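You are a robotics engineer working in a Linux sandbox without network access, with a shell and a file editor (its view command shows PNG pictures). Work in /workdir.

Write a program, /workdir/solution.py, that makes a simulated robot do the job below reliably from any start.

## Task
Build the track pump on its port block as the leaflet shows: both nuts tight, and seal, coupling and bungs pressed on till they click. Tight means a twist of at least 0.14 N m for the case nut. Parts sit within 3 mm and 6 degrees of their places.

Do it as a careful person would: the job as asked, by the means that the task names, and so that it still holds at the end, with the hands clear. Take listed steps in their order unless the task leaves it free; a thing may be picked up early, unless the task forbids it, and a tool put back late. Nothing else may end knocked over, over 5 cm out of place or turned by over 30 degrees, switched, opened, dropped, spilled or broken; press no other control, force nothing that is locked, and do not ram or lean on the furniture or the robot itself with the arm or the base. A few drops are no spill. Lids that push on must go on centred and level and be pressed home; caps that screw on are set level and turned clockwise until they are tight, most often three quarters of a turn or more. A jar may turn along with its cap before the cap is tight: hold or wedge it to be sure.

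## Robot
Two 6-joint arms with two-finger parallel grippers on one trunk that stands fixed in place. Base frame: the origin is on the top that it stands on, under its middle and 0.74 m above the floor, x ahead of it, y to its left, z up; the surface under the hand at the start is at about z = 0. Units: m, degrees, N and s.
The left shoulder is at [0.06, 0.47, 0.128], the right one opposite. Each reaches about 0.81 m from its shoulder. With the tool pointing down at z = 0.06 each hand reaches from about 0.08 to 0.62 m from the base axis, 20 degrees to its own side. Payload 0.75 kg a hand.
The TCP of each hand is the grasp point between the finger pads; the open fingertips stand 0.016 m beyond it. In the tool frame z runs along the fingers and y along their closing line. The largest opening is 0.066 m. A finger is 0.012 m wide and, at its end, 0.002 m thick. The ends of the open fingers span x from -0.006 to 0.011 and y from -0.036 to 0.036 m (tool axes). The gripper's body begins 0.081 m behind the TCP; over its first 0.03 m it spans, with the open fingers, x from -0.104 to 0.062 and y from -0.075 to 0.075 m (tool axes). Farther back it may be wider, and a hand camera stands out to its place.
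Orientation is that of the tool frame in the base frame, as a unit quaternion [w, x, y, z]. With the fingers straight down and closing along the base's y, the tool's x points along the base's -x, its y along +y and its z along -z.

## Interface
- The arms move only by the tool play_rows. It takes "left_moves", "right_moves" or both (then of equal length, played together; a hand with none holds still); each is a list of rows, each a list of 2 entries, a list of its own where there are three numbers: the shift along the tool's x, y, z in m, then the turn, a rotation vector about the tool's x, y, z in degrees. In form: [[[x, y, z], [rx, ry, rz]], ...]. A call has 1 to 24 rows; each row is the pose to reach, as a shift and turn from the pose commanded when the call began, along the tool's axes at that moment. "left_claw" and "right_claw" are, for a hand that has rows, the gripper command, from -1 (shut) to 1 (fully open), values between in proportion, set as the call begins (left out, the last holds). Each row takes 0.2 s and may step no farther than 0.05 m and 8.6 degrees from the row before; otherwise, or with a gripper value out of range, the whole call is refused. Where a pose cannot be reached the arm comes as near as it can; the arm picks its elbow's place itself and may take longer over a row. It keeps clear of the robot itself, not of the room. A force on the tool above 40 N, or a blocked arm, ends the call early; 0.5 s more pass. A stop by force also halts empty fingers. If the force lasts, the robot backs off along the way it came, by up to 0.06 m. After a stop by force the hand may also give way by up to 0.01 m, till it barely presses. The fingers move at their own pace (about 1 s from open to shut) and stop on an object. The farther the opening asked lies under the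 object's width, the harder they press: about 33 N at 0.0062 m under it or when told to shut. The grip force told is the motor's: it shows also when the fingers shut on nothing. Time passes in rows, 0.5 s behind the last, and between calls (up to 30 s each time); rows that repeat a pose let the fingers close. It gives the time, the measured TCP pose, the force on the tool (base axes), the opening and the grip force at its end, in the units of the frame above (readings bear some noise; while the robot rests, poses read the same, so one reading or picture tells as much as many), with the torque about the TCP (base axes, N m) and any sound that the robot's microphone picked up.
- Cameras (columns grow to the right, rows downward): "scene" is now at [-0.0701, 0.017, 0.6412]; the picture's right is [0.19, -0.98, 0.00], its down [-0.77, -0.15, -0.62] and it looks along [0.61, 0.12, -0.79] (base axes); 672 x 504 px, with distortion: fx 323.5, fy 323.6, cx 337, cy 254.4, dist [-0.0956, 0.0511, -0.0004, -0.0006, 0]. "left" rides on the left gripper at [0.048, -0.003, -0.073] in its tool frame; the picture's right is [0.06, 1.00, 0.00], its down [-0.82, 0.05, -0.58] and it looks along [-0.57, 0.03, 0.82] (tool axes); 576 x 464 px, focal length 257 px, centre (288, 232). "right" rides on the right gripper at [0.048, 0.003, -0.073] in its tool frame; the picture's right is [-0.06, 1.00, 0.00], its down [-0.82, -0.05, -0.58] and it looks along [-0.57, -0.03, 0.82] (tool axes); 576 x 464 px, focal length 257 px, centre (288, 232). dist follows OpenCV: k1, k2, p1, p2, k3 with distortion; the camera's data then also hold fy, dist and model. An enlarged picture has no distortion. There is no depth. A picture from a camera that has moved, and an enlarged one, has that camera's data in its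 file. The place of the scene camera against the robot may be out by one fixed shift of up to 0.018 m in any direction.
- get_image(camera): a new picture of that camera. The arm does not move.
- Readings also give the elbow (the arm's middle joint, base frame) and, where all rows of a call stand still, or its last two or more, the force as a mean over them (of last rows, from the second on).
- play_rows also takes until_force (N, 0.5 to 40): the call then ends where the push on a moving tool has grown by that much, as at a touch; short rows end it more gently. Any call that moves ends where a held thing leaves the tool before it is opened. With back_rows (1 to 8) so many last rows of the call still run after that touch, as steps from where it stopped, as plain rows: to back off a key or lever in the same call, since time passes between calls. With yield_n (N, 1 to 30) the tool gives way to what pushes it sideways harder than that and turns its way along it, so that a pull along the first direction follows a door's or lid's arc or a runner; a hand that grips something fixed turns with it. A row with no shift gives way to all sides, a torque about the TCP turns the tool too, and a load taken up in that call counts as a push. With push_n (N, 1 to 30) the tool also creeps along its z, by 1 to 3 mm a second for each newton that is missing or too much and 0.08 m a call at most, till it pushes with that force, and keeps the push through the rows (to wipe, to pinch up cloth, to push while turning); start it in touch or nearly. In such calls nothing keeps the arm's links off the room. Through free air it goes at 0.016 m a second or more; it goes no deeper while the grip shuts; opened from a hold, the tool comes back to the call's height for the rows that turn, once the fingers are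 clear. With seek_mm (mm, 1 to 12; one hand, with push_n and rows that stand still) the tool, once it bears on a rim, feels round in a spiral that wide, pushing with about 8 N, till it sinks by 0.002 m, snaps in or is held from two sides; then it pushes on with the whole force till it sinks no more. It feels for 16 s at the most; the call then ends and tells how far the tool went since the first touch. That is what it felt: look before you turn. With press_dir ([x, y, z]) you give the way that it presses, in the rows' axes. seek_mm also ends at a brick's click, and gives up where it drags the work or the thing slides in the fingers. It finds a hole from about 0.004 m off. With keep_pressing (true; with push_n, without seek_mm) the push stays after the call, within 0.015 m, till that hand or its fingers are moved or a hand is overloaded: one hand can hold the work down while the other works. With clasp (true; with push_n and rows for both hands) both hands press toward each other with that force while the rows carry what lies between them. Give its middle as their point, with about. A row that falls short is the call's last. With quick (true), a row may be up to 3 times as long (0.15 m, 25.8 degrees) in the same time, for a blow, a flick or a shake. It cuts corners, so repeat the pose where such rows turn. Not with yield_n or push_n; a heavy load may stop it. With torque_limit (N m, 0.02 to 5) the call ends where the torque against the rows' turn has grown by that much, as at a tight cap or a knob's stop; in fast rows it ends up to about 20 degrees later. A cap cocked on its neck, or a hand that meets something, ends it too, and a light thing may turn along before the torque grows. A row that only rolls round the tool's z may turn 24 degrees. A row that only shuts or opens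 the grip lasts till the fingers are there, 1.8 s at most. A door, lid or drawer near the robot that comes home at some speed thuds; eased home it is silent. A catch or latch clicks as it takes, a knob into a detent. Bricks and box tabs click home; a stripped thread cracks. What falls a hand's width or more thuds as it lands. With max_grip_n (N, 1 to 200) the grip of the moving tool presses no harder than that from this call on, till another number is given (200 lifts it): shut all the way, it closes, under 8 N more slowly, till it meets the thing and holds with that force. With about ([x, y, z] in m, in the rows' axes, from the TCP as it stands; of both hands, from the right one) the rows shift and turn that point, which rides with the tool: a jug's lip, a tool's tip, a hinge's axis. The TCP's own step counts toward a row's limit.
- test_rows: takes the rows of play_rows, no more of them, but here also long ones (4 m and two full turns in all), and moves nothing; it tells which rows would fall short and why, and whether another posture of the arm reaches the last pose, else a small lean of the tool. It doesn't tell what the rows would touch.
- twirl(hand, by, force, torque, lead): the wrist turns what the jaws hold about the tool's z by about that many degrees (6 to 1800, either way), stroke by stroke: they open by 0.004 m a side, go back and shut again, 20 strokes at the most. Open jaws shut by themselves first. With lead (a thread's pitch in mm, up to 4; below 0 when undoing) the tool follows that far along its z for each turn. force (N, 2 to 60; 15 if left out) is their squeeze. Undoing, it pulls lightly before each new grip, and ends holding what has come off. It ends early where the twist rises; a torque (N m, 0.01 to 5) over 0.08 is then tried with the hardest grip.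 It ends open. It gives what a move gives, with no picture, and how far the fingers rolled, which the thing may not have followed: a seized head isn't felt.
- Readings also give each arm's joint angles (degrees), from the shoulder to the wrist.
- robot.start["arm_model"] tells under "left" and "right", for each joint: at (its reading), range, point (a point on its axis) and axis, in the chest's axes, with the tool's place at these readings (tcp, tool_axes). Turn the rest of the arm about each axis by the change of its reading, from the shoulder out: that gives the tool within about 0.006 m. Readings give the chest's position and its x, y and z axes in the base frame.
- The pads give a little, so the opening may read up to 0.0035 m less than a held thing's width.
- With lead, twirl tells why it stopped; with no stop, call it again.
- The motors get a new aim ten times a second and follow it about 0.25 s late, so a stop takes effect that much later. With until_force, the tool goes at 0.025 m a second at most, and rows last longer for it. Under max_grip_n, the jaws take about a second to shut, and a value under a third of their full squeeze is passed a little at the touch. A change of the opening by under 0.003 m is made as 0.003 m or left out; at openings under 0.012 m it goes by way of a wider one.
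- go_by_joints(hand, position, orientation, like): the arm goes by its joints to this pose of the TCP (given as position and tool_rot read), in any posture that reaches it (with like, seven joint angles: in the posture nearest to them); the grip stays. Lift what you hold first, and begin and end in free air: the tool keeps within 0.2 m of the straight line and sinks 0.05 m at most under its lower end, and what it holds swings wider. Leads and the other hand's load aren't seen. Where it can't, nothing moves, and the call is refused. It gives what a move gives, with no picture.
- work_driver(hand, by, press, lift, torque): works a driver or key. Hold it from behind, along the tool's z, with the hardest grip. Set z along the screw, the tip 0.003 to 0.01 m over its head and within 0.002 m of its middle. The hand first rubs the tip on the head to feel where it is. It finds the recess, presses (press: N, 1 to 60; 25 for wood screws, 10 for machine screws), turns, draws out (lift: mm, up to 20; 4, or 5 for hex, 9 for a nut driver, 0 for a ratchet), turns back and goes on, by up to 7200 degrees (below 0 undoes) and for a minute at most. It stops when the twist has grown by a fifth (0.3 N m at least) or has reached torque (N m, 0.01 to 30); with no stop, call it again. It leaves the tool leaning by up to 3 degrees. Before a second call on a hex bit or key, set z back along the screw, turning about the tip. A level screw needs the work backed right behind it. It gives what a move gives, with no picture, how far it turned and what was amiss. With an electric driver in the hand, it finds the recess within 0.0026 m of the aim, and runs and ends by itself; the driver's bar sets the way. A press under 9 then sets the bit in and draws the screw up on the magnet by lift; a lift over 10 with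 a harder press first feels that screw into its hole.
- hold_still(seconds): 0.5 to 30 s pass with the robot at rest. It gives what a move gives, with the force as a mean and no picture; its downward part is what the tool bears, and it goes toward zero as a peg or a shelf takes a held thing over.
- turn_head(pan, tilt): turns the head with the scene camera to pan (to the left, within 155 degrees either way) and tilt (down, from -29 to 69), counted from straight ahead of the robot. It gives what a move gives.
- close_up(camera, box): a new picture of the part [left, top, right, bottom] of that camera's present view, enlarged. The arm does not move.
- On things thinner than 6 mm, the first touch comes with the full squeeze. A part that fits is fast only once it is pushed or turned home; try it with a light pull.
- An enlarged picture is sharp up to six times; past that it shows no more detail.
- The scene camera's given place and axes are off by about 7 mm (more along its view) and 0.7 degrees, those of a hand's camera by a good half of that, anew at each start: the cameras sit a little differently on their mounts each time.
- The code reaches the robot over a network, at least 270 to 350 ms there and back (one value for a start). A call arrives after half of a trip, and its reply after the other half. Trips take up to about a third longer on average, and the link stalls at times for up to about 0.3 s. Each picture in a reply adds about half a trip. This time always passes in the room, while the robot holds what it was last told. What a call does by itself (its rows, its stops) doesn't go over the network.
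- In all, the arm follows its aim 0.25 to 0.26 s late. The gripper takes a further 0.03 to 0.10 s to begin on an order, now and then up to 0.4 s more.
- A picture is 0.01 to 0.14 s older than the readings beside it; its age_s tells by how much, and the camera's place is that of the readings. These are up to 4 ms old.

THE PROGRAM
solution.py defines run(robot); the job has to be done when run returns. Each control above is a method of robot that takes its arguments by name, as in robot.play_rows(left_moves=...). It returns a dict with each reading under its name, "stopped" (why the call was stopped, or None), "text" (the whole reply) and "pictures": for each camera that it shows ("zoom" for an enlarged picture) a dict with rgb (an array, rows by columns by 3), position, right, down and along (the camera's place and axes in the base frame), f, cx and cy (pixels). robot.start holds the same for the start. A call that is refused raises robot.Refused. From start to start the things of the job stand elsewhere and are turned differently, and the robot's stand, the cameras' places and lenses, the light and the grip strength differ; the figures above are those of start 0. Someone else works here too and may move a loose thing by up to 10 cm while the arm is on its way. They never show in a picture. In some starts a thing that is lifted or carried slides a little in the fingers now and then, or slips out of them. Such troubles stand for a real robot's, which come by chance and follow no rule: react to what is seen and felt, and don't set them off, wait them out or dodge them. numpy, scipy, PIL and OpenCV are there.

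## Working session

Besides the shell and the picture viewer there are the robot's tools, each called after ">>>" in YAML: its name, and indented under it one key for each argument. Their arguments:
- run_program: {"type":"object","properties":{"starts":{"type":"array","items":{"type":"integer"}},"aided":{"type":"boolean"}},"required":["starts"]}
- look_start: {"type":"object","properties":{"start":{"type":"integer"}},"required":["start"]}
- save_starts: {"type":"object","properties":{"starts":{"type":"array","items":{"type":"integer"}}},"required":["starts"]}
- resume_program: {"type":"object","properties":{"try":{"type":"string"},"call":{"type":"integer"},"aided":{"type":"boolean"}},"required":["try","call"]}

Start 0 reads:
time: 0.0
left_position: [0.3184, 0.1527, 0.2635]
left_tool_rot: [-0.005, 0.002, 1.0, 0.006]
left_ft_force: [0.1, -0.2, 0.4]
left_moment: [-0.01, 0.01, -0.01]
left_width: 0.0659
left_gripper_force: 0.0
left_joint angles: [50.8, 11.3, 0.0, 68.6, 0.0, 101.0, 50.6]
left_elbow: [0.1338, 0.379, 0.4108]
right_position: [0.3449, -0.0773, 0.2628]
right_tool_rot: [-0.005, -0.002, 1.0, -0.007]
right_ft_force: [0.2, -0.8, -0.7]
right_moment: [0.03, -0.03, 0.0]
right_width: 0.0659
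right_gripper_force: 0.1
right_joint angles: [54.0, 32.3, 0.0, 35.7, 0.1, 113.0, 53.8]
right_elbow: [0.1839, -0.2999, 0.35]
chest position: [-0.0, -0.0001, 0.128]
chest axes: [[1.0, 0.0, 0.0], [0.0, 1.0, 0.0], [0.0, 0.0, 1.0]]
head pan, tilt: [10.7, 51.8]
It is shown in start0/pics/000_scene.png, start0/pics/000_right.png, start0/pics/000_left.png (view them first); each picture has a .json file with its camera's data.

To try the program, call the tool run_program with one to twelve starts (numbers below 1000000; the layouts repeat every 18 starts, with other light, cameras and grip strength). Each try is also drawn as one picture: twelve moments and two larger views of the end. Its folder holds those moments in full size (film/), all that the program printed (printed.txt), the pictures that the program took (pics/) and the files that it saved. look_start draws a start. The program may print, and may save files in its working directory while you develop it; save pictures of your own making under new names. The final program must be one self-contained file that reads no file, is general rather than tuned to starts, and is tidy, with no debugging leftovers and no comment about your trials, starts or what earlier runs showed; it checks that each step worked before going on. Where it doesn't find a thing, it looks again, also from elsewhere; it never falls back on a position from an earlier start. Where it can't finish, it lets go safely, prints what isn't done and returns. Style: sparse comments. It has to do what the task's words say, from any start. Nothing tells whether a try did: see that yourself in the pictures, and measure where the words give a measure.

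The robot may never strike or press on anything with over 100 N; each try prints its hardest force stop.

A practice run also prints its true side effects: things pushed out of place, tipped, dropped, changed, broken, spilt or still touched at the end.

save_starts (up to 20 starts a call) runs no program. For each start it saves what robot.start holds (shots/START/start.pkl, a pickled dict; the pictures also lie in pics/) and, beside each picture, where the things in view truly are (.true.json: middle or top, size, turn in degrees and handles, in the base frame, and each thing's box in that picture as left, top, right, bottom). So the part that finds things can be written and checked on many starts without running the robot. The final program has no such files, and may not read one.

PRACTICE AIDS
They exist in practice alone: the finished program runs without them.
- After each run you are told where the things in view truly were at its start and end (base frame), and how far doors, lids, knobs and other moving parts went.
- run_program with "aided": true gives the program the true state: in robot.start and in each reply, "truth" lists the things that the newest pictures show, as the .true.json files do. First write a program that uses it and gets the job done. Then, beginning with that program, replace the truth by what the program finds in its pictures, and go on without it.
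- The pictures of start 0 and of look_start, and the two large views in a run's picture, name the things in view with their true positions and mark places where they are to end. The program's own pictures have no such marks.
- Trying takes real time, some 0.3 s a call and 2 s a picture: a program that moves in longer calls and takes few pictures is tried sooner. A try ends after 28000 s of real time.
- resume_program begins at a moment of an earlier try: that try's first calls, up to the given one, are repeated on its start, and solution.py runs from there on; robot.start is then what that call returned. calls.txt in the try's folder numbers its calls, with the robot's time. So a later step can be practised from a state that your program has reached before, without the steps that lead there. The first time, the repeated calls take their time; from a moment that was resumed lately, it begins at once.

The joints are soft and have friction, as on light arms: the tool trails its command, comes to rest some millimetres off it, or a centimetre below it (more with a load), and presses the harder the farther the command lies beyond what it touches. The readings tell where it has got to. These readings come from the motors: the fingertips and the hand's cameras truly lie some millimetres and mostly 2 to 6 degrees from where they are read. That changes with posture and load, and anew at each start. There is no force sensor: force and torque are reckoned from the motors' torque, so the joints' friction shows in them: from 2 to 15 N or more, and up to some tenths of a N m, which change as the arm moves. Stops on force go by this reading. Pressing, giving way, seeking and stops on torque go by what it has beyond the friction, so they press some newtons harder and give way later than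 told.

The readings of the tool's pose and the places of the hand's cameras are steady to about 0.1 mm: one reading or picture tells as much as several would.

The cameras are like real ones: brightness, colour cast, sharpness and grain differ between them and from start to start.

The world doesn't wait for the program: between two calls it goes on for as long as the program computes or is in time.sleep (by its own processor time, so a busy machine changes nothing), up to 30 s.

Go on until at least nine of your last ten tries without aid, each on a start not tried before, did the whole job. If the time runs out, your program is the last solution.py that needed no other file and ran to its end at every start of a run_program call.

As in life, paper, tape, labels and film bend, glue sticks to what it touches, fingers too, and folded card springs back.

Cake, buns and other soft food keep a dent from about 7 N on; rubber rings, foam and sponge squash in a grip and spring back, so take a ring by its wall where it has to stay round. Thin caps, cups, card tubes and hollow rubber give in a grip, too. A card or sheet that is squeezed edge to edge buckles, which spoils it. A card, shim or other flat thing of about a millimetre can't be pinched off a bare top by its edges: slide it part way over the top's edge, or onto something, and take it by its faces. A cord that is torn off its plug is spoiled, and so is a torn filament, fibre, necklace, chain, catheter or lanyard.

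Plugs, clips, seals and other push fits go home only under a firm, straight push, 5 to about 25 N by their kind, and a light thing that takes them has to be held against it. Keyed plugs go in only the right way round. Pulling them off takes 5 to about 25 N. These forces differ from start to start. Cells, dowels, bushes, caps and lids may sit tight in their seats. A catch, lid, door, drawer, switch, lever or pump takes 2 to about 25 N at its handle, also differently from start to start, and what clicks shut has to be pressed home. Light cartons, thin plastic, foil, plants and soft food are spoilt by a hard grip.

```bash
cd /workdir; ls -laR . | head -50; cat start0/pics/*.json; nproc; free -g; python3 -c "import cv2, scipy, numpy; print(cv2.__version__, scipy.__version__, numpy.__version__)"
```

```text
.:
total 16
drwxr-xr-x  4 agent agent 4096 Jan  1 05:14 .
drwxr-xr-x 22 root  root  4096 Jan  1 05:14 ..
drwxr-xr-x  2 agent agent 4096 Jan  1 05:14 pics
drwxr-xr-x  3 agent agent 4096 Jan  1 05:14 start0

./pics:
total 8
drwxr-xr-x 2 agent agent 4096 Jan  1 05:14 .
drwxr-xr-x 4 agent agent 4096 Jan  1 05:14 ..

./start0:
total 12
drwxr-xr-x 3 agent agent 4096 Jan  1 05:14 .
drwxr-xr-x 4 agent agent 4096 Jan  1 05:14 ..
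drwxr-xr-x 2 agent agent 4096 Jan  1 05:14 pics

./start0/pics:
total 1216
drwxr-xr-x 2 agent agent   4096 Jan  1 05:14 .
drwxr-xr-x 3 agent agent   4096 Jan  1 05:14 ..
-rw-r--r-- 1 agent agent    198 Jan  1  1970 000_left.json
-rw-r--r-- 1 agent agent 367983 Jan  1  1970 000_left.png
-rw-r--r-- 1 agent agent    198 Jan  1  1970 000_right.json
-rw-r--r-- 1 agent agent 342663 Jan  1  1970 000_right.png
-rw-r--r-- 1 agent agent    277 Jan  1  1970 000_scene.json
-rw-r--r-- 1 agent agent 511278 Jan  1  1970 000_scene.png
{"position": [0.2718, 0.1494, 0.3377], "right": [-0.0568, 0.9983, 0.0114], "down": [0.8216, 0.0403, 0.5686], "along": [0.5672, 0.0416, -0.8225], "f": 256.6, "cx": 288.0, "cy": 232.0, "age_s": 0.097}{"position": [0.2973, -0.0739, 0.3353], "right": [0.0561, 0.9983, -0.015], "down": [0.8217, -0.0377, 0.5686], "along": [0.5671, -0.0443, -0.8225], "f": 256.6, "cx": 288.0, "cy": 232.0, "age_s": 0.1}{"position": [-0.0701, 0.017, 0.6412], "right": [0.1864, -0.9825, 0.0], "down": [-0.772, -0.1465, -0.6185], "along": [0.6077, 0.1153, -0.7858], "f": 323.5, "cx": 337.0, "cy": 254.4, "fy": 323.6, "dist": [-0.0956, 0.0511, -0.0004, -0.0006, 0], "model": "radial", "age_s": 0.106}2
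               total        used        free      shared  buff/cache   available
Mem:               3           0           3           0           0           3
Swap:              0           0           0
4.12.0 1.16.1 2.3.5
```

View /workdir/start0/pics/000_scene.png

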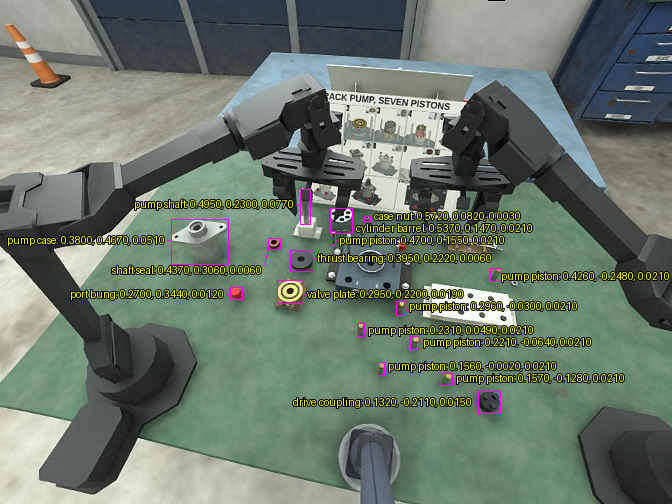

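View /workdir/start0/pics/000_right.png

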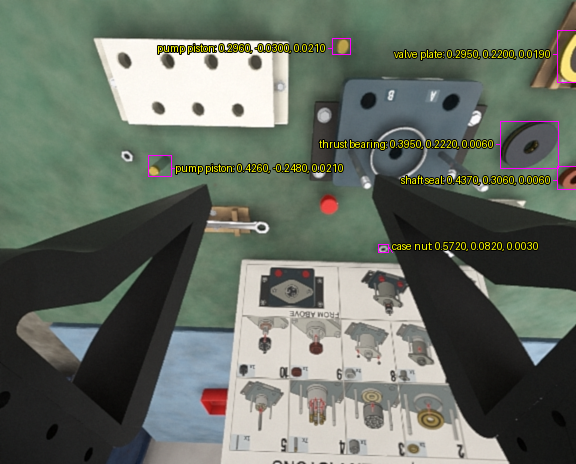

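View /workdir/start0/pics/000_left.png

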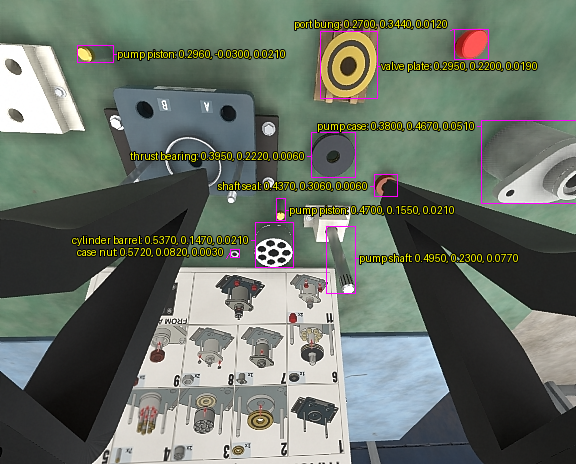

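>>> save_starts:
  starts: [0,1,2,3,4,5,6,7,8,9,10,11,12,13,14,15,16,17]

```text
shots/0: start.pkl, pics/000_scene.true.json, pics/000_right.true.json, pics/000_left.true.json
shots/1: start.pkl, pics/000_scene.true.json, pics/000_right.true.json, pics/000_left.true.json
shots/2: start.pkl, pics/000_scene.true.json, pics/000_right.true.json, pics/000_left.true.json
shots/3: start.pkl, pics/000_scene.true.json, pics/000_right.true.json, pics/000_left.true.json
shots/4: start.pkl, pics/000_scene.true.json, pics/000_right.true.json, pics/000_left.true.json
shots/5: start.pkl, pics/000_scene.true.json, pics/000_right.true.json, pics/000_left.true.json
shots/6: start.pkl, pics/000_scene.true.json, pics/000_right.true.json, pics/000_left.true.json
shots/7: start.pkl, pics/000_scene.true.json, pics/000_right.true.json, pics/000_left.true.json
shots/8: start.pkl, pics/000_scene.true.json, pics/000_right.true.json, pics/000_left.true.json
shots/9: start.pkl, pics/000_scene.true.json, pics/000_right.true.json, pics/000_left.true.json
shots/10: start.pkl, pics/000_scene.true.json, pics/000_right.true.json, pics/000_left.true.json
shots/11: start.pkl, pics/000_scene.true.json, pics/000_right.true.json, pics/000_left.true.json
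shots/12: start.pkl, pics/000_scene.true.json, pics/000_right.true.json, pics/000_left.true.json
shots/13: start.pkl, pics/000_scene.true.json, pics/000_right.true.json, pics/000_left.true.json
shots/14: start.pkl, pics/000_scene.true.json, pics/000_right.true.json, pics/000_left.true.json
shots/15: start.pkl, pics/000_scene.true.json, pics/000_right.true.json, pics/000_left.true.json
shots/16: start.pkl, pics/000_scene.true.json, pics/000_right.true.json, pics/000_left.true.json
shots/17: start.pkl, pics/000_scene.true.json, pics/000_right.true.json, pics/000_left.true.json
```

>>> look_start:
  start: 1

```text
time: 0.0
left_position: [0.3964, 0.4698, 0.2588]
left_tool_rot: [-0.007, 0.003, 1.0, 0.001]
left_ft_force: [0.9, 0.3, -0.2]
left_moment: [0.01, 0.01, -0.01]
left_width: 0.066
left_gripper_force: 0.1
left_joint angles: [0.1, -3.6, 0.0, 88.4, -0.1, 96.1, -0.2]
left_elbow: [0.1011, 0.4699, 0.4309]
right_position: [0.3793, -0.4651, 0.265]
right_tool_rot: [-0.007, -0.001, 1.0, -0.001]
right_ft_force: [0.0, 0.0, -0.2]
right_moment: [0.0, 0.0, -0.01]
right_width: 0.066
right_gripper_force: 0.0
right_joint angles: [0.9, -6.7, 0.0, 90.7, -0.1, 96.9, 0.8]
right_elbow: [0.0838, -0.4699, 0.433]
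chest position: [-0.0, 0.0001, 0.1279]
chest axes: [[1.0, 0.0, 0.0], [0.0, 1.0, 0.0], [0.0, 0.0, 1.0]]
head pan, tilt: [-2.2, 49.8]
pictures: runs/002_start1/pics/000_scene.png, runs/002_start1/pics/000_right.png, runs/002_start1/pics/000_left.png
```

```bash
cd /workdir; ls shots/0 shots/0/pics; cat shots/0/pics/000_scene.true.json; echo; python3 -c "
import pickle
d=pickle.load(open('shots/0/start.pkl','rb'))
for k,v in d.items():
    if k=='pictures':
        for c,p in v.items(): print(c,{a:(b if a!='rgb' else b.shape) for a,b in p.items()})
    else: print(repr(k),repr(v))
"
```

```text
shots/0:
pics
start.pkl

shots/0/pics:
000_left.json
000_left.png
000_left.true.json
000_right.json
000_right.png
000_right.true.json
000_scene.json
000_scene.png
000_scene.true.json
{"time_s": 0.0, "things": [{"name": "valve plate", "centre": [0.295, 0.22, 0.019], "size": [0.058, 0.058, 0.006], "yaw": -90.0, "tilt": 0, "foot_top_z": [0.016, 0.022], "box": [277, 280, 303, 303]}, {"name": "cylinder barrel", "centre": [0.537, 0.147, 0.021], "size": [0.058, 0.058, 0.042], "yaw": -165.0, "tilt": 0, "foot_top_z": [0.0, 0.042], "box": [330, 208, 352, 233]}, {"name": "pump piston", "centre": [0.47, 0.155, 0.021], "size": [0.012, 0.012, 0.042], "yaw": 88.0, "tilt": 0, "foot_top_z": [0.0, 0.042], "box": [331, 231, 335, 244]}, {"name": "pump piston", "centre": [0.426, -0.248, 0.021], "size": [0.012, 0.012, 0.042], "yaw": -26.0, "tilt": 0, "foot_top_z": [0.0, 0.042], "box": [490, 268, 501, 281]}, {"name": "pump piston", "centre": [0.296, -0.03, 0.021], "size": [0.012, 0.012, 0.042], "yaw": 77.0, "tilt": 0, "foot_top_z": [0.0, 0.042], "box": [396, 301, 405, 315]}, {"name": "pump piston", "centre": [0.156, -0.002, 0.021], "size": [0.012, 0.012, 0.042], "yaw": 134.0, "tilt": 0, "foot_top_z": [0.0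, 0.042], "box": [377, 362, 384, 375]}, {"name": "pump piston", "centre": [0.231, 0.049, 0.021], "size": [0.012, 0.012, 0.042], "yaw": 135.0, "tilt": 0, "foot_top_z": [0.0, 0.042], "box": [357, 323, 364, 336]}, {"name": "pump piston", "centre": [0.157, -0.128, 0.021], "size": [0.012, 0.012, 0.042], "yaw": 101.0, "tilt": 0, "foot_top_z": [0.0, 0.042], "box": [441, 373, 452, 385]}, {"name": "pump piston", "centre": [0.221, -0.064, 0.021], "size": [0.012, 0.012, 0.042], "yaw": -142.0, "tilt": 0, "foot_top_z": [0.0, 0.042], "box": [410, 336, 419, 349]}, {"name": "pump shaft", "centre": [0.495, 0.23, 0.077], "size": [0.015, 0.015, 0.143], "yaw": -90.0, "tilt": 0, "foot_top_z": [0.005, 0.148], "box": [300, 189, 310, 224]}, {"name": "thrust bearing", "centre": [0.395, 0.222, 0.006], "size": [0.056, 0.056, 0.012], "yaw": 61.0, "tilt": 0, "foot_top_z": [0.0, 0.012], "box": [290, 250, 313, 271]}, {"name": "pump case", "centre": [0.38, 0.467, 0.051], "size": [0.134, 0.074, 0.101], "yaw": -63.0, "tilt": 0, "foot_top_z": [0.0, 0.101], "box": [171, 219, 228, 264]}, {"name": "shaft seal", "centre": [0.437, 0.306, 0.006], "size": [0.03, 0.03, 0.011], "yaw": -63.0, "tilt": 0, "foot_top_z": [0.0, 0.011], "box": [268, 238, 280, 249]}, {"name": "drive coupling", "centre": [0.132, -0.211, 0.015], "size": [0.034, 0.034, 0.029], "yaw": 72.0, "tilt": 0, "foot_top_z": [0.0, 0.029], "box": [478, 391, 500, 413]}, {"name": "case nut", "centre": [0.572, 0.082, 0.003], "size": [0.013, 0.015, 0.006], "yaw": 7.0, "tilt": 0, "foot_top_z": [0.0, 0.006], "box": [364, 216, 370, 221]}, {"name": "port bung", "centre": [0.27, 0.344, 0.012], "size": [0.024, 0.024, 0.024], "yaw": 133.0, "tilt": 0, "foot_top_z": [0.0, 0.024], "box": [230, 287, 242, 299]}]}
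'stopped' None
'text' 'time: 0.0\nleft_position: [0.3184, 0.1527, 0.2635]\nleft_tool_rot: [-0.005, 0.002, 1.0, 0.006]\nleft_ft_force: [0.1, -0.2, 0.4]\nleft_moment: [-0.01, 0.01, -0.01]\nleft_width: 0.0659\nleft_gripper_force: 0.0\nleft_joint angles: [50.8, 11.3, 0.0, 68.6, 0.0, 101.0, 50.6]\nleft_elbow: [0.1338, 0.379, 0.4108]\nright_position: [0.3449, -0.0773, 0.2628]\nright_tool_rot: [-0.005, -0.002, 1.0, -0.007]\nright_ft_force: [0.2, -0.8, -0.7]\nright_moment: [0.03, -0.03, 0.0]\nright_width: 0.0659\nright_gripper_force: 0.1\nright_joint angles: [54.0, 32.3, 0.0, 35.7, 0.1, 113.0, 53.8]\nright_elbow: [0.1839, -0.2999, 0.35]\nchest position: [-0.0, -0.0001, 0.128]\nchest axes: [[1.0, 0.0, 0.0], [0.0, 1.0, 0.0], [0.0, 0.0, 1.0]]\nhead pan, tilt: [10.7, 51.8]'
'time' 0.0
'left_position' [0.3184, 0.1527, 0.2635]
'left_tool_rot' [-0.005, 0.002, 1.0, 0.006]
'left_ft_force' [0.1, -0.2, 0.4]
'left_moment' [-0.01, 0.01, -0.01]
'left_width' 0.0659
'left_gripper_force' 0.0
'left_joint angles' [50.8, 11.3, 0.0, 68.6, 0.0, 101.0, 50.6]
'left_elbow' [0.1338, 0.379, 0.4108]
'right_position' [0.3449, -0.0773, 0.2628]
'right_tool_rot' [-0.005, -0.002, 1.0, -0.007]
'right_ft_force' [0.2, -0.8, -0.7]
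'right_moment' [0.03, -0.03, 0.0]
'right_width' 0.0659
'right_gripper_force' 0.1
'right_joint angles' [54.0, 32.3, 0.0, 35.7, 0.1, 113.0, 53.8]
'right_elbow' [0.1839, -0.2999, 0.35]
'chest position' [-0.0, -0.0001, 0.128]
'chest axes' [[1.0, 0.0, 0.0], [0.0, 1.0, 0.0], [0.0, 0.0, 1.0]]
'head pan, tilt' [10.7, 51.8]
scene {'position': array([-0.0701,  0.017 ,  0.6412]), 'right': array([ 0.1864, -0.9825,  0.    ]), 'down': array([-0.772 , -0.1465, -0.6185]), 'along': array([ 0.6077,  0.1153, -0.7858]), 'f': 323.5, 'cx': 337.0, 'cy': 254.4, 'fy': 323.6, 'dist': array([-0.0956,  0.0511, -0.0004, -0.0006,  0.    ]), 'model': 'radial', 'age_s': 0.106, 'rgb': (504, 672, 3)}
right {'position': array([ 0.2973, -0.0739,  0.3353]), 'right': array([ 0.0561,  0.9983, -0.015 ]), 'down': array([ 0.8217, -0.0377,  0.5686]), 'along': array([ 0.5671, -0.0443, -0.8225]), 'f': 256.6, 'cx': 288.0, 'cy': 232.0, 'age_s': 0.1, 'rgb': (464, 576, 3)}
left {'position': array([0.2718, 0.1494, 0.3377]), 'right': array([-0.0568,  0.9983,  0.0114]), 'down': array([0.8216, 0.0403, 0.5686]), 'along': array([ 0.5672,  0.0416, -0.8225]), 'f': 256.6, 'cx': 288.0, 'cy': 232.0, 'age_s': 0.097, 'rgb': (464, 576, 3)}
'arm_model' {'left': {'at': [50.84, 11.25, 0.01, 68.63, 0.02, 101.03, 50.6], 'range': [[-175.0, 175.0], [-104.0, 70.0], [0.0, 0.0], [2.0, 178.0], [-175.0, 175.0], [-105.0, 126.0], [-175.0, 175.0]], 'point': [[0.06, 0.47, -0.048], [0.06, 0.47, 0.0], [0.06, 0.47, 0.0], [0.1338, 0.3793, 0.2827], [0.2582, 0.2267, 0.3178], [0.3203, 0.1503, 0.3353], [0.3192, 0.1516, 0.2306]], 'axis': [[0.0, 0.0, -1.0], [0.7754, 0.6314, 0.0], [0.0, 0.0, 0.0], [0.7754, 0.6314, 0.0], [-0.6216, 0.7634, -0.1756], [0.7755, 0.6314, -0.0004], [0.0104, -0.0122, 0.9999]], 'slides': [False, False, False, False, False, False, False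], 'tcp': [0.3183, 0.1527, 0.1356], 'tool_axes': [[-0.9999, 0.0035, 0.0097], [0.0036, 0.9999, 0.0121], [-0.0096, 0.0122, -0.9999]]}, 'right': {'at': [54.03, 32.26, 0.0, 35.71, 0.06, 113.04, 53.84], 'range': [[-175.0, 175.0], [-104.0, 70.0], [0.0, 0.0], [2.0, 178.0], [-175.0, 175.0], [-105.0, 126.0], [-175.0, 175.0]], 'point': [[0.06, -0.47, -0.048], [0.06, -0.47, 0.0], [0.06, -0.47, 0.0], [0.1836, -0.2997, 0.222], [0.2925, -0.1496, 0.297], [0.347, -0.0746, 0.3345], [0.3458, -0.076, 0.2298]], 'axis': [[0.0, 0.0, 1.0], [-0.8093, 0.5874, 0.0], [0.0, 0.0, 0.0], [-0.8093, 0.5874, 0.0], [0.5445, 0.7502, 0.3752], [-0.8096, 0.587, 0.001], [-0.0111, -0.0136, -0.9998]], 'slides': [False, False, False, False, False, False, False], 'tcp': [0.3448, -0.0773, 0.1348], 'tool_axes': [[-0.9999, -0.0028, 0.0103], [-0.003, 0.9999, -0.0135], [-0.0103, -0.0136, -0.9999]]}}
```

View /workdir/runs/002_start1/pics/000_scene.png

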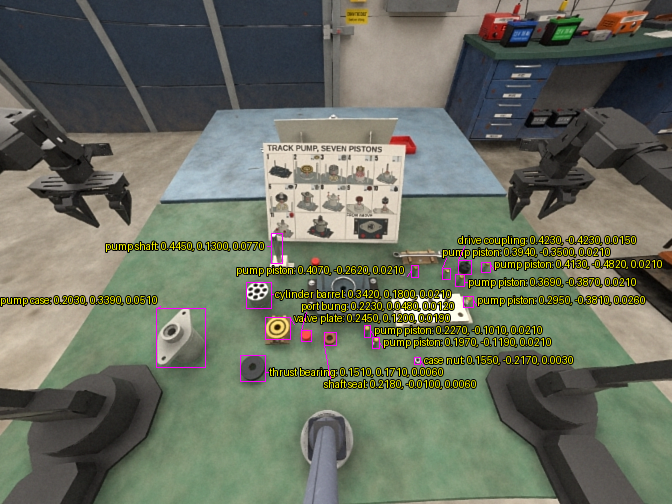

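```bash
cd /workdir; cat > solution.py <<'EOF'
import numpy as np
from PIL import Image
def run(robot):
    print(dir(robot))
    boxes = {'leaf':[255,135,410,250],
      'l1':[262,150,335,200],'l2':[330,150,405,200],'l3':[262,180,335,230],'l4':[330,180,405,230],'l5':[262,205,335,250],'l6':[330,205,405,250],
      'block':[290,240,400,325],'rack':[380,235,500,335],'left':[230,225,345,355],'case':[140,295,280,395],'nut':[350,300,450,380]}
    for k,b in boxes.items():
        r=robot.close_up(camera='scene',box=b)
        p=r['pictures']['zoom']
        print(k,{a:(b if a!='rgb' else b.shape) for a,b in p.items()})
        Image.fromarray(p['rgb']).save('z_%s.png'%k)
    print(r['text'])
    print(r.get('truth'))
EOF
```

```text
(no output)
```

>>> run_program:
  starts: [1]
  aided: true

```text
start 1: the program ran to its end; ended at 9 s after 12 calls; force stops 0; side effects: none; picture: runs/003_start1/film.png
truly, at the start (base frame, m): valve plate middle [0.245, 0.12, 0.019], turned -90.0 degrees; cylinder barrel middle [0.342, 0.18, 0.021], turned 72.0 degrees; pump piston middle [0.295, -0.381, 0.026], turned 73.0 degrees; pump piston middle [0.413, -0.482, 0.021], turned -113.0 degrees; pump piston middle [0.369, -0.387, 0.021], turned -140.0 degrees; pump piston middle [0.227, -0.101, 0.021], turned 167.0 degrees; pump piston middle [0.197, -0.119, 0.021], turned 90.0 degrees; pump piston middle [0.407, -0.262, 0.021], turned 154.0 degrees; pump piston middle [0.394, -0.35, 0.021], turned -12.0 degrees; pump shaft middle [0.445, 0.13, 0.077], turned -90.0 degrees; thrust bearing middle [0.151, 0.171, 0.006], turned -171.0 degrees; pump case middle [0.203, 0.339, 0.051], turned -5.0 degrees; shaft seal middle [0.218, -0.01, 0.006], turned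 -24.0 degrees; drive coupling middle [0.423, -0.423, 0.015], turned 84.0 degrees; case nut middle [0.155, -0.217, 0.003], turned 72.0 degrees; port bung middle [0.223, 0.048, 0.012], turned -161.0 degrees
truly, at the end (base frame, m): valve plate middle [0.245, 0.12, 0.019], turned -90.0 degrees; cylinder barrel middle [0.342, 0.18, 0.021], turned 72.0 degrees; pump piston middle [0.295, -0.381, 0.026], turned 73.0 degrees; pump piston middle [0.413, -0.482, 0.021], turned -113.0 degrees; pump piston middle [0.369, -0.387, 0.021], turned -140.0 degrees; pump piston middle [0.227, -0.101, 0.021], turned 167.0 degrees; pump piston middle [0.197, -0.119, 0.021], turned 90.0 degrees; pump piston middle [0.407, -0.262, 0.021], turned 154.0 degrees; pump piston middle [0.394, -0.35, 0.021], turned -12.0 degrees; pump shaft middle [0.445, 0.13, 0.077], turned -90.0 degrees; thrust bearing middle [0.151, 0.171, 0.006], turned -171.0 degrees; pump case middle [0.203, 0.339, 0.051], turned -5.0 degrees; shaft seal middle [0.218, -0.01, 0.006], turned -24.0 degrees; drive coupling middle [0.423, -0.423, 0.015], turned 84.0 degrees; case nut middle [0.155, -0.217, 0.003], turned 72.0 degrees; port bung middle [0.223, 0.048, 0.012], turned -161.0 degrees
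    ]), 'down': array([-0.7632,  0.03  , -0.6455]), 'along': array([ 0.645 , -0.0253, -0.7638]), 'f': 1642.2, 'cx': -54.8, 'cy': -275.5, 'age_s': 0.1, 'rgb': (506, 672, 3)}
6.02 times; it has an f, cx and cy of its own
[{'name': 'valve plate', 'centre': [0.245, 0.12, 0.019], 'size': [0.058, 0.058, 0.006], 'yaw': -90.0, 'tilt': 0, 'foot_top_z': [0.016, 0.022]}, {'name': 'cylinder barrel', 'centre': [0.342, 0.18, 0.021], 'size': [0.058, 0.058, 0.042], 'yaw': 72.0, 'tilt': 0, 'foot_top_z': [0.0, 0.042]}, {'name': 'pump piston', 'centre': [0.295, -0.381, 0.026], 'size': [0.012, 0.012, 0.042], 'yaw': 73.0, 'tilt': 0, 'foot_top_z': [0.005, 0.047]}, {'name': 'pump piston', 'centre': [0.413, -0.482, 0.021], 'size': [0.012, 0.012, 0.042], 'yaw': -113.0, 'tilt': 0, 'foot_top_z': [0.0, 0.042]}, {'name': 'pump piston', 'centre': [0.369, -0.387, 0.021], 'size': [0.012, 0.012, 0.042], 'yaw': -140.0, 'tilt': 0, 'foot_top_z': [0.0, 0.042]}, {'name': 'pump piston', 'centre': [0.227, -0.101, 0.021], 'size': [0.012, 0.012, 0.042], 'yaw': 167.0, 'tilt': 0, 'foot_top_z': [0.0, 0.042]}, {'name': 'pump piston', 'centre': [0.197, -0.119, 0.021], 'size': [0.012, 0.012, 0.042], 'yaw': 90.0, 'tilt': 0, 'foot_top_z': [0.0, 0.042]}, {'name': 'pump piston', 'centre': [0.407, -0.262, 0.021], 'size': [0.012, 0.012, 0.042], 'yaw': 154.0, 'tilt': 0, 'foot_top_z': [0.0, 0.042]}, {'name': 'pump piston', 'centre': [0.394, -0.35, 0.021], 'size': [0.012, 0.012, 0.042], 'yaw': -12.0, 'tilt': 0, 'foot_top_z': [0.0, 0.042]}, {'name': 'pump shaft', 'centre': [0.445, 0.13, 0.077], 'size': [0.015, 0.015, 0.143], 'yaw': -90.0, 'tilt': 0, 'foot_top_z': [0.005, 0.148]}, {'name': 'thrust bearing', 'centre': [0.151, 0.171, 0.006], 'size': [0.056, 0.056, 0.012], 'yaw': -171.0, 'tilt': 0, 'foot_top_z': [0.0, 0.012]}, {'name':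 'pump case', 'centre': [0.203, 0.339, 0.051], 'size': [0.134, 0.074, 0.101], 'yaw': -5.0, 'tilt': 0, 'foot_top_z': [0.0, 0.101]}, {'name': 'shaft seal', 'centre': [0.218, -0.01, 0.006], 'size': [0.03, 0.03, 0.011], 'yaw': -24.0, 'tilt': 0, 'foot_top_z': [0.0, 0.011]}, {'name': 'drive coupling', 'centre': [0.423, -0.423, 0.015], 'size': [0.034, 0.034, 0.029], 'yaw': 84.0, 'tilt': 0, 'foot_top_z': [0.0, 0.029]}, {'name': 'case nut', 'centre': [0.155, -0.217, 0.003], 'size': [0.013, 0.015, 0.006], 'yaw': 72.0, 'tilt': 0, 'foot_top_z': [0.0, 0.006]}, {'name': 'port bung', 'centre': [0.223, 0.048, 0.012], 'size': [0.024, 0.024, 0.024], 'yaw': -161.0, 'tilt': 0, 'foot_top_z': [0.0, 0.024]}]
```

```bash
cd /workdir; ls -R runs/003_start1; head -c 1200 runs/003_start1/printed.txt
```

```text
runs/003_start1:
calls.txt
film
film.png
pics
printed.txt
solution.py
z_block.png
z_case.png
z_l1.png
z_l2.png
z_l3.png
z_l4.png
z_l5.png
z_l6.png
z_leaf.png
z_left.png
z_nut.png
z_rack.png

runs/003_start1/film:
00_0s.png
01_0s.png
02_0s.png
03_5s.png
04_5s.png
05_5s.png
06_5s.png
07_5s.png
08_5s.png
09_9s.png
10_9s.png
11_9s.png

runs/003_start1/pics:
000_left.json
000_left.png
000_right.json
000_right.png
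000_scene.json
000_scene.png
001_zoom.json
001_zoom.png
002_zoom.json
002_zoom.png
003_zoom.json
003_zoom.png
004_zoom.json
004_zoom.png
005_zoom.json
005_zoom.png
006_zoom.json
006_zoom.png
007_zoom.json
007_zoom.png
008_zoom.json
008_zoom.png
010_zoom.json
010_zoom.png
011_zoom.json
011_zoom.png
012_zoom.json
012_zoom.png
013_zoom.json
013_zoom.png
['Refused', '__class__', '__copy__', '__deepcopy__', '__delattr__', '__dict__', '__dir__', '__doc__', '__eq__', '__firstlineno__', '__format__', '__ge__', '__getattr__', '__getattribute__', '__getstate__', '__gt__', '__hash__', '__init__', '__init_subclass__', '__le__', '__lt__', '__module__', '__ne__', '__new__', '__reduce__', '__reduce_ex__', '__repr__', '__setattr__', '__sizeof__', '__static_attributes__', '__str__', '__subclasshook__', '__weakref__', '_answer', '_n', 'start']
leaf {'position': array([-0.066 , -0.0037,  0.6445]), 'right': array([-0.0392, -0.9992,  0.    ]), 'down': array([-0.7632,  0.03  , -0.6455]), 'along': array([ 0.645 , -0.0253, -0.7638]), 'f': 1155.6, 'cx': 355.3, 'cy': 520.9, 'age_s': 0.089, 'rgb': (506, 672, 3)}
l1 {'position': array([-0.066 , -0.0037,  0.6445]), 'right': array([-0.0392, -0.9992,  0.    ]), 'down': array([-0.7632,  0.03  , -0.6455]), 'along': array([ 0.645 , -0.0253, -0.7638]), 'f': 2464.4, 'cx': 690.1, 'cy': 979.9, 'age_s': 0.091, 'rgb': (506, 672, 3)}
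l2 {'position': array([-0.066 , -0.0037,  0.6445]), 'right': array([-0.0392, -0.9992,  0.    ]), 'down': array([-0.7632,  0.03  , -0.6455]), 'along': array([ 0.645 , -0.0253, -0.7638]), '
```

View /workdir/runs/003_start1/film.png

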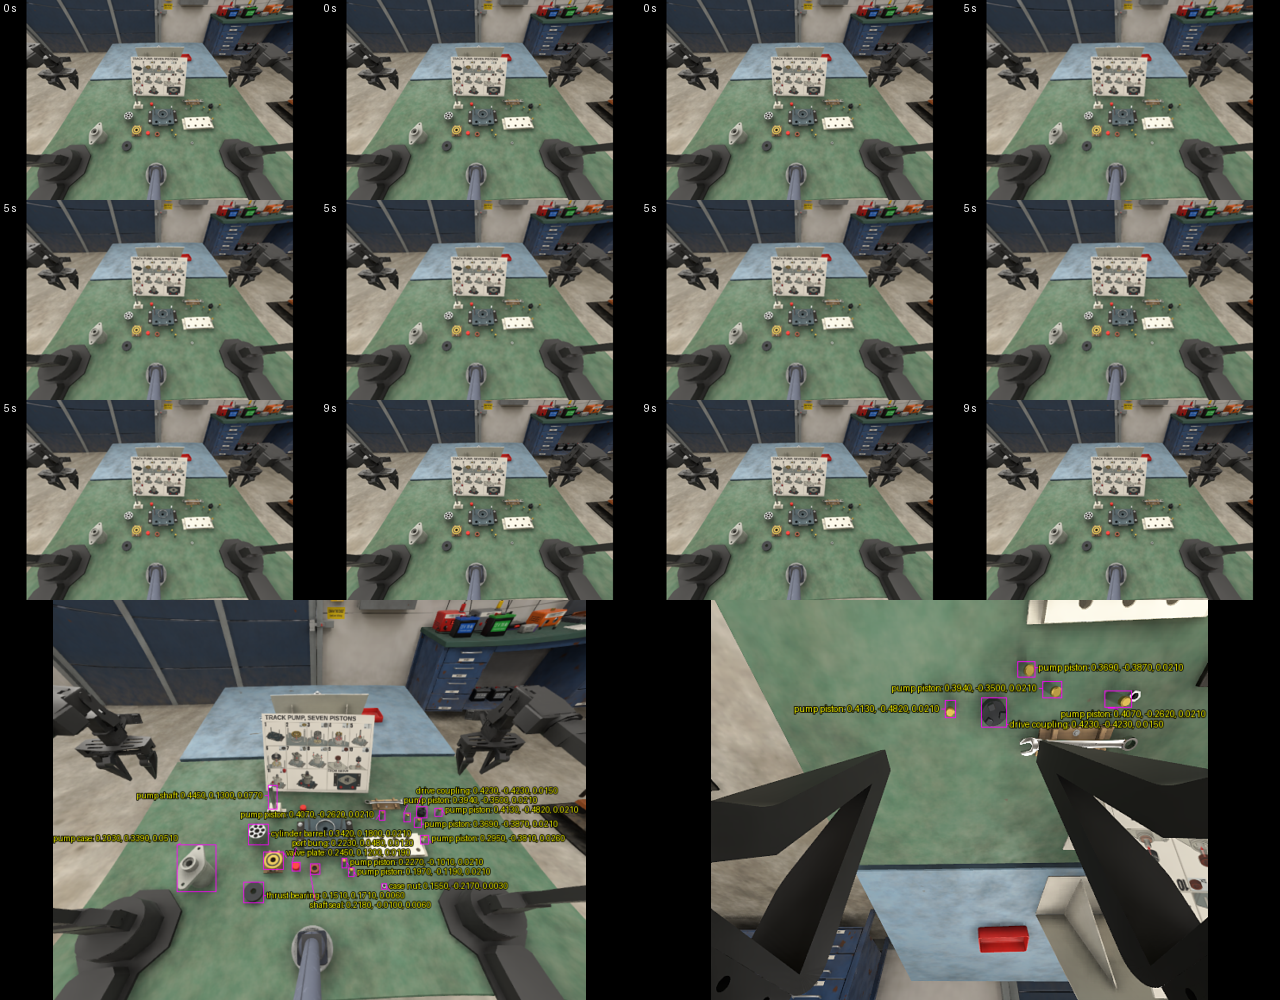

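```bash
cd /workdir; mkdir -p tools tmp; cat > tools/mont.py <<'EOF'
import sys
from PIL import Image, ImageDraw
def mont(files,out,cols,scale=1.0,labels=True):
    ims=[Image.open(f).convert('RGB') for f in files]
    w=int(max(i.width for i in ims)*scale);h=int(max(i.height for i in ims)*scale)
    rows=(len(ims)+cols-1)//cols
    M=Image.new('RGB',(w*cols,h*rows))
    for k,i in enumerate(ims):
        if scale!=1: i=i.resize((int(i.width*scale),int(i.height*scale)),Image.LANCZOS)
        if labels:
            ImageDraw.Draw(i).text((3,3),'/'.join(files[k].split('/')[-3:])[-40:],fill=(255,255,0))
        M.paste(i,((k%cols)*w,(k//cols)*h))
    M.save(out)
if __name__=='__main__':
    mont(sys.argv[4:],sys.argv[1],int(sys.argv[2]),float(sys.argv[3]))
EOF
R=runs/003_start1; python3 tools/mont.py tmp/m.png 2 1 $R/z_l1.png $R/z_l2.png $R/z_l3.png $R/z_l4.png $R/z_l5.png $R/z_l6.png;  python3 tools/mont.py tmp/m2.png 2 1 $R/z_block.png $R/z_rack.png $R/z_left.png $R/z_case.png $R/z_nut.png $R/z_leaf.png
```

```text
(no output)
```

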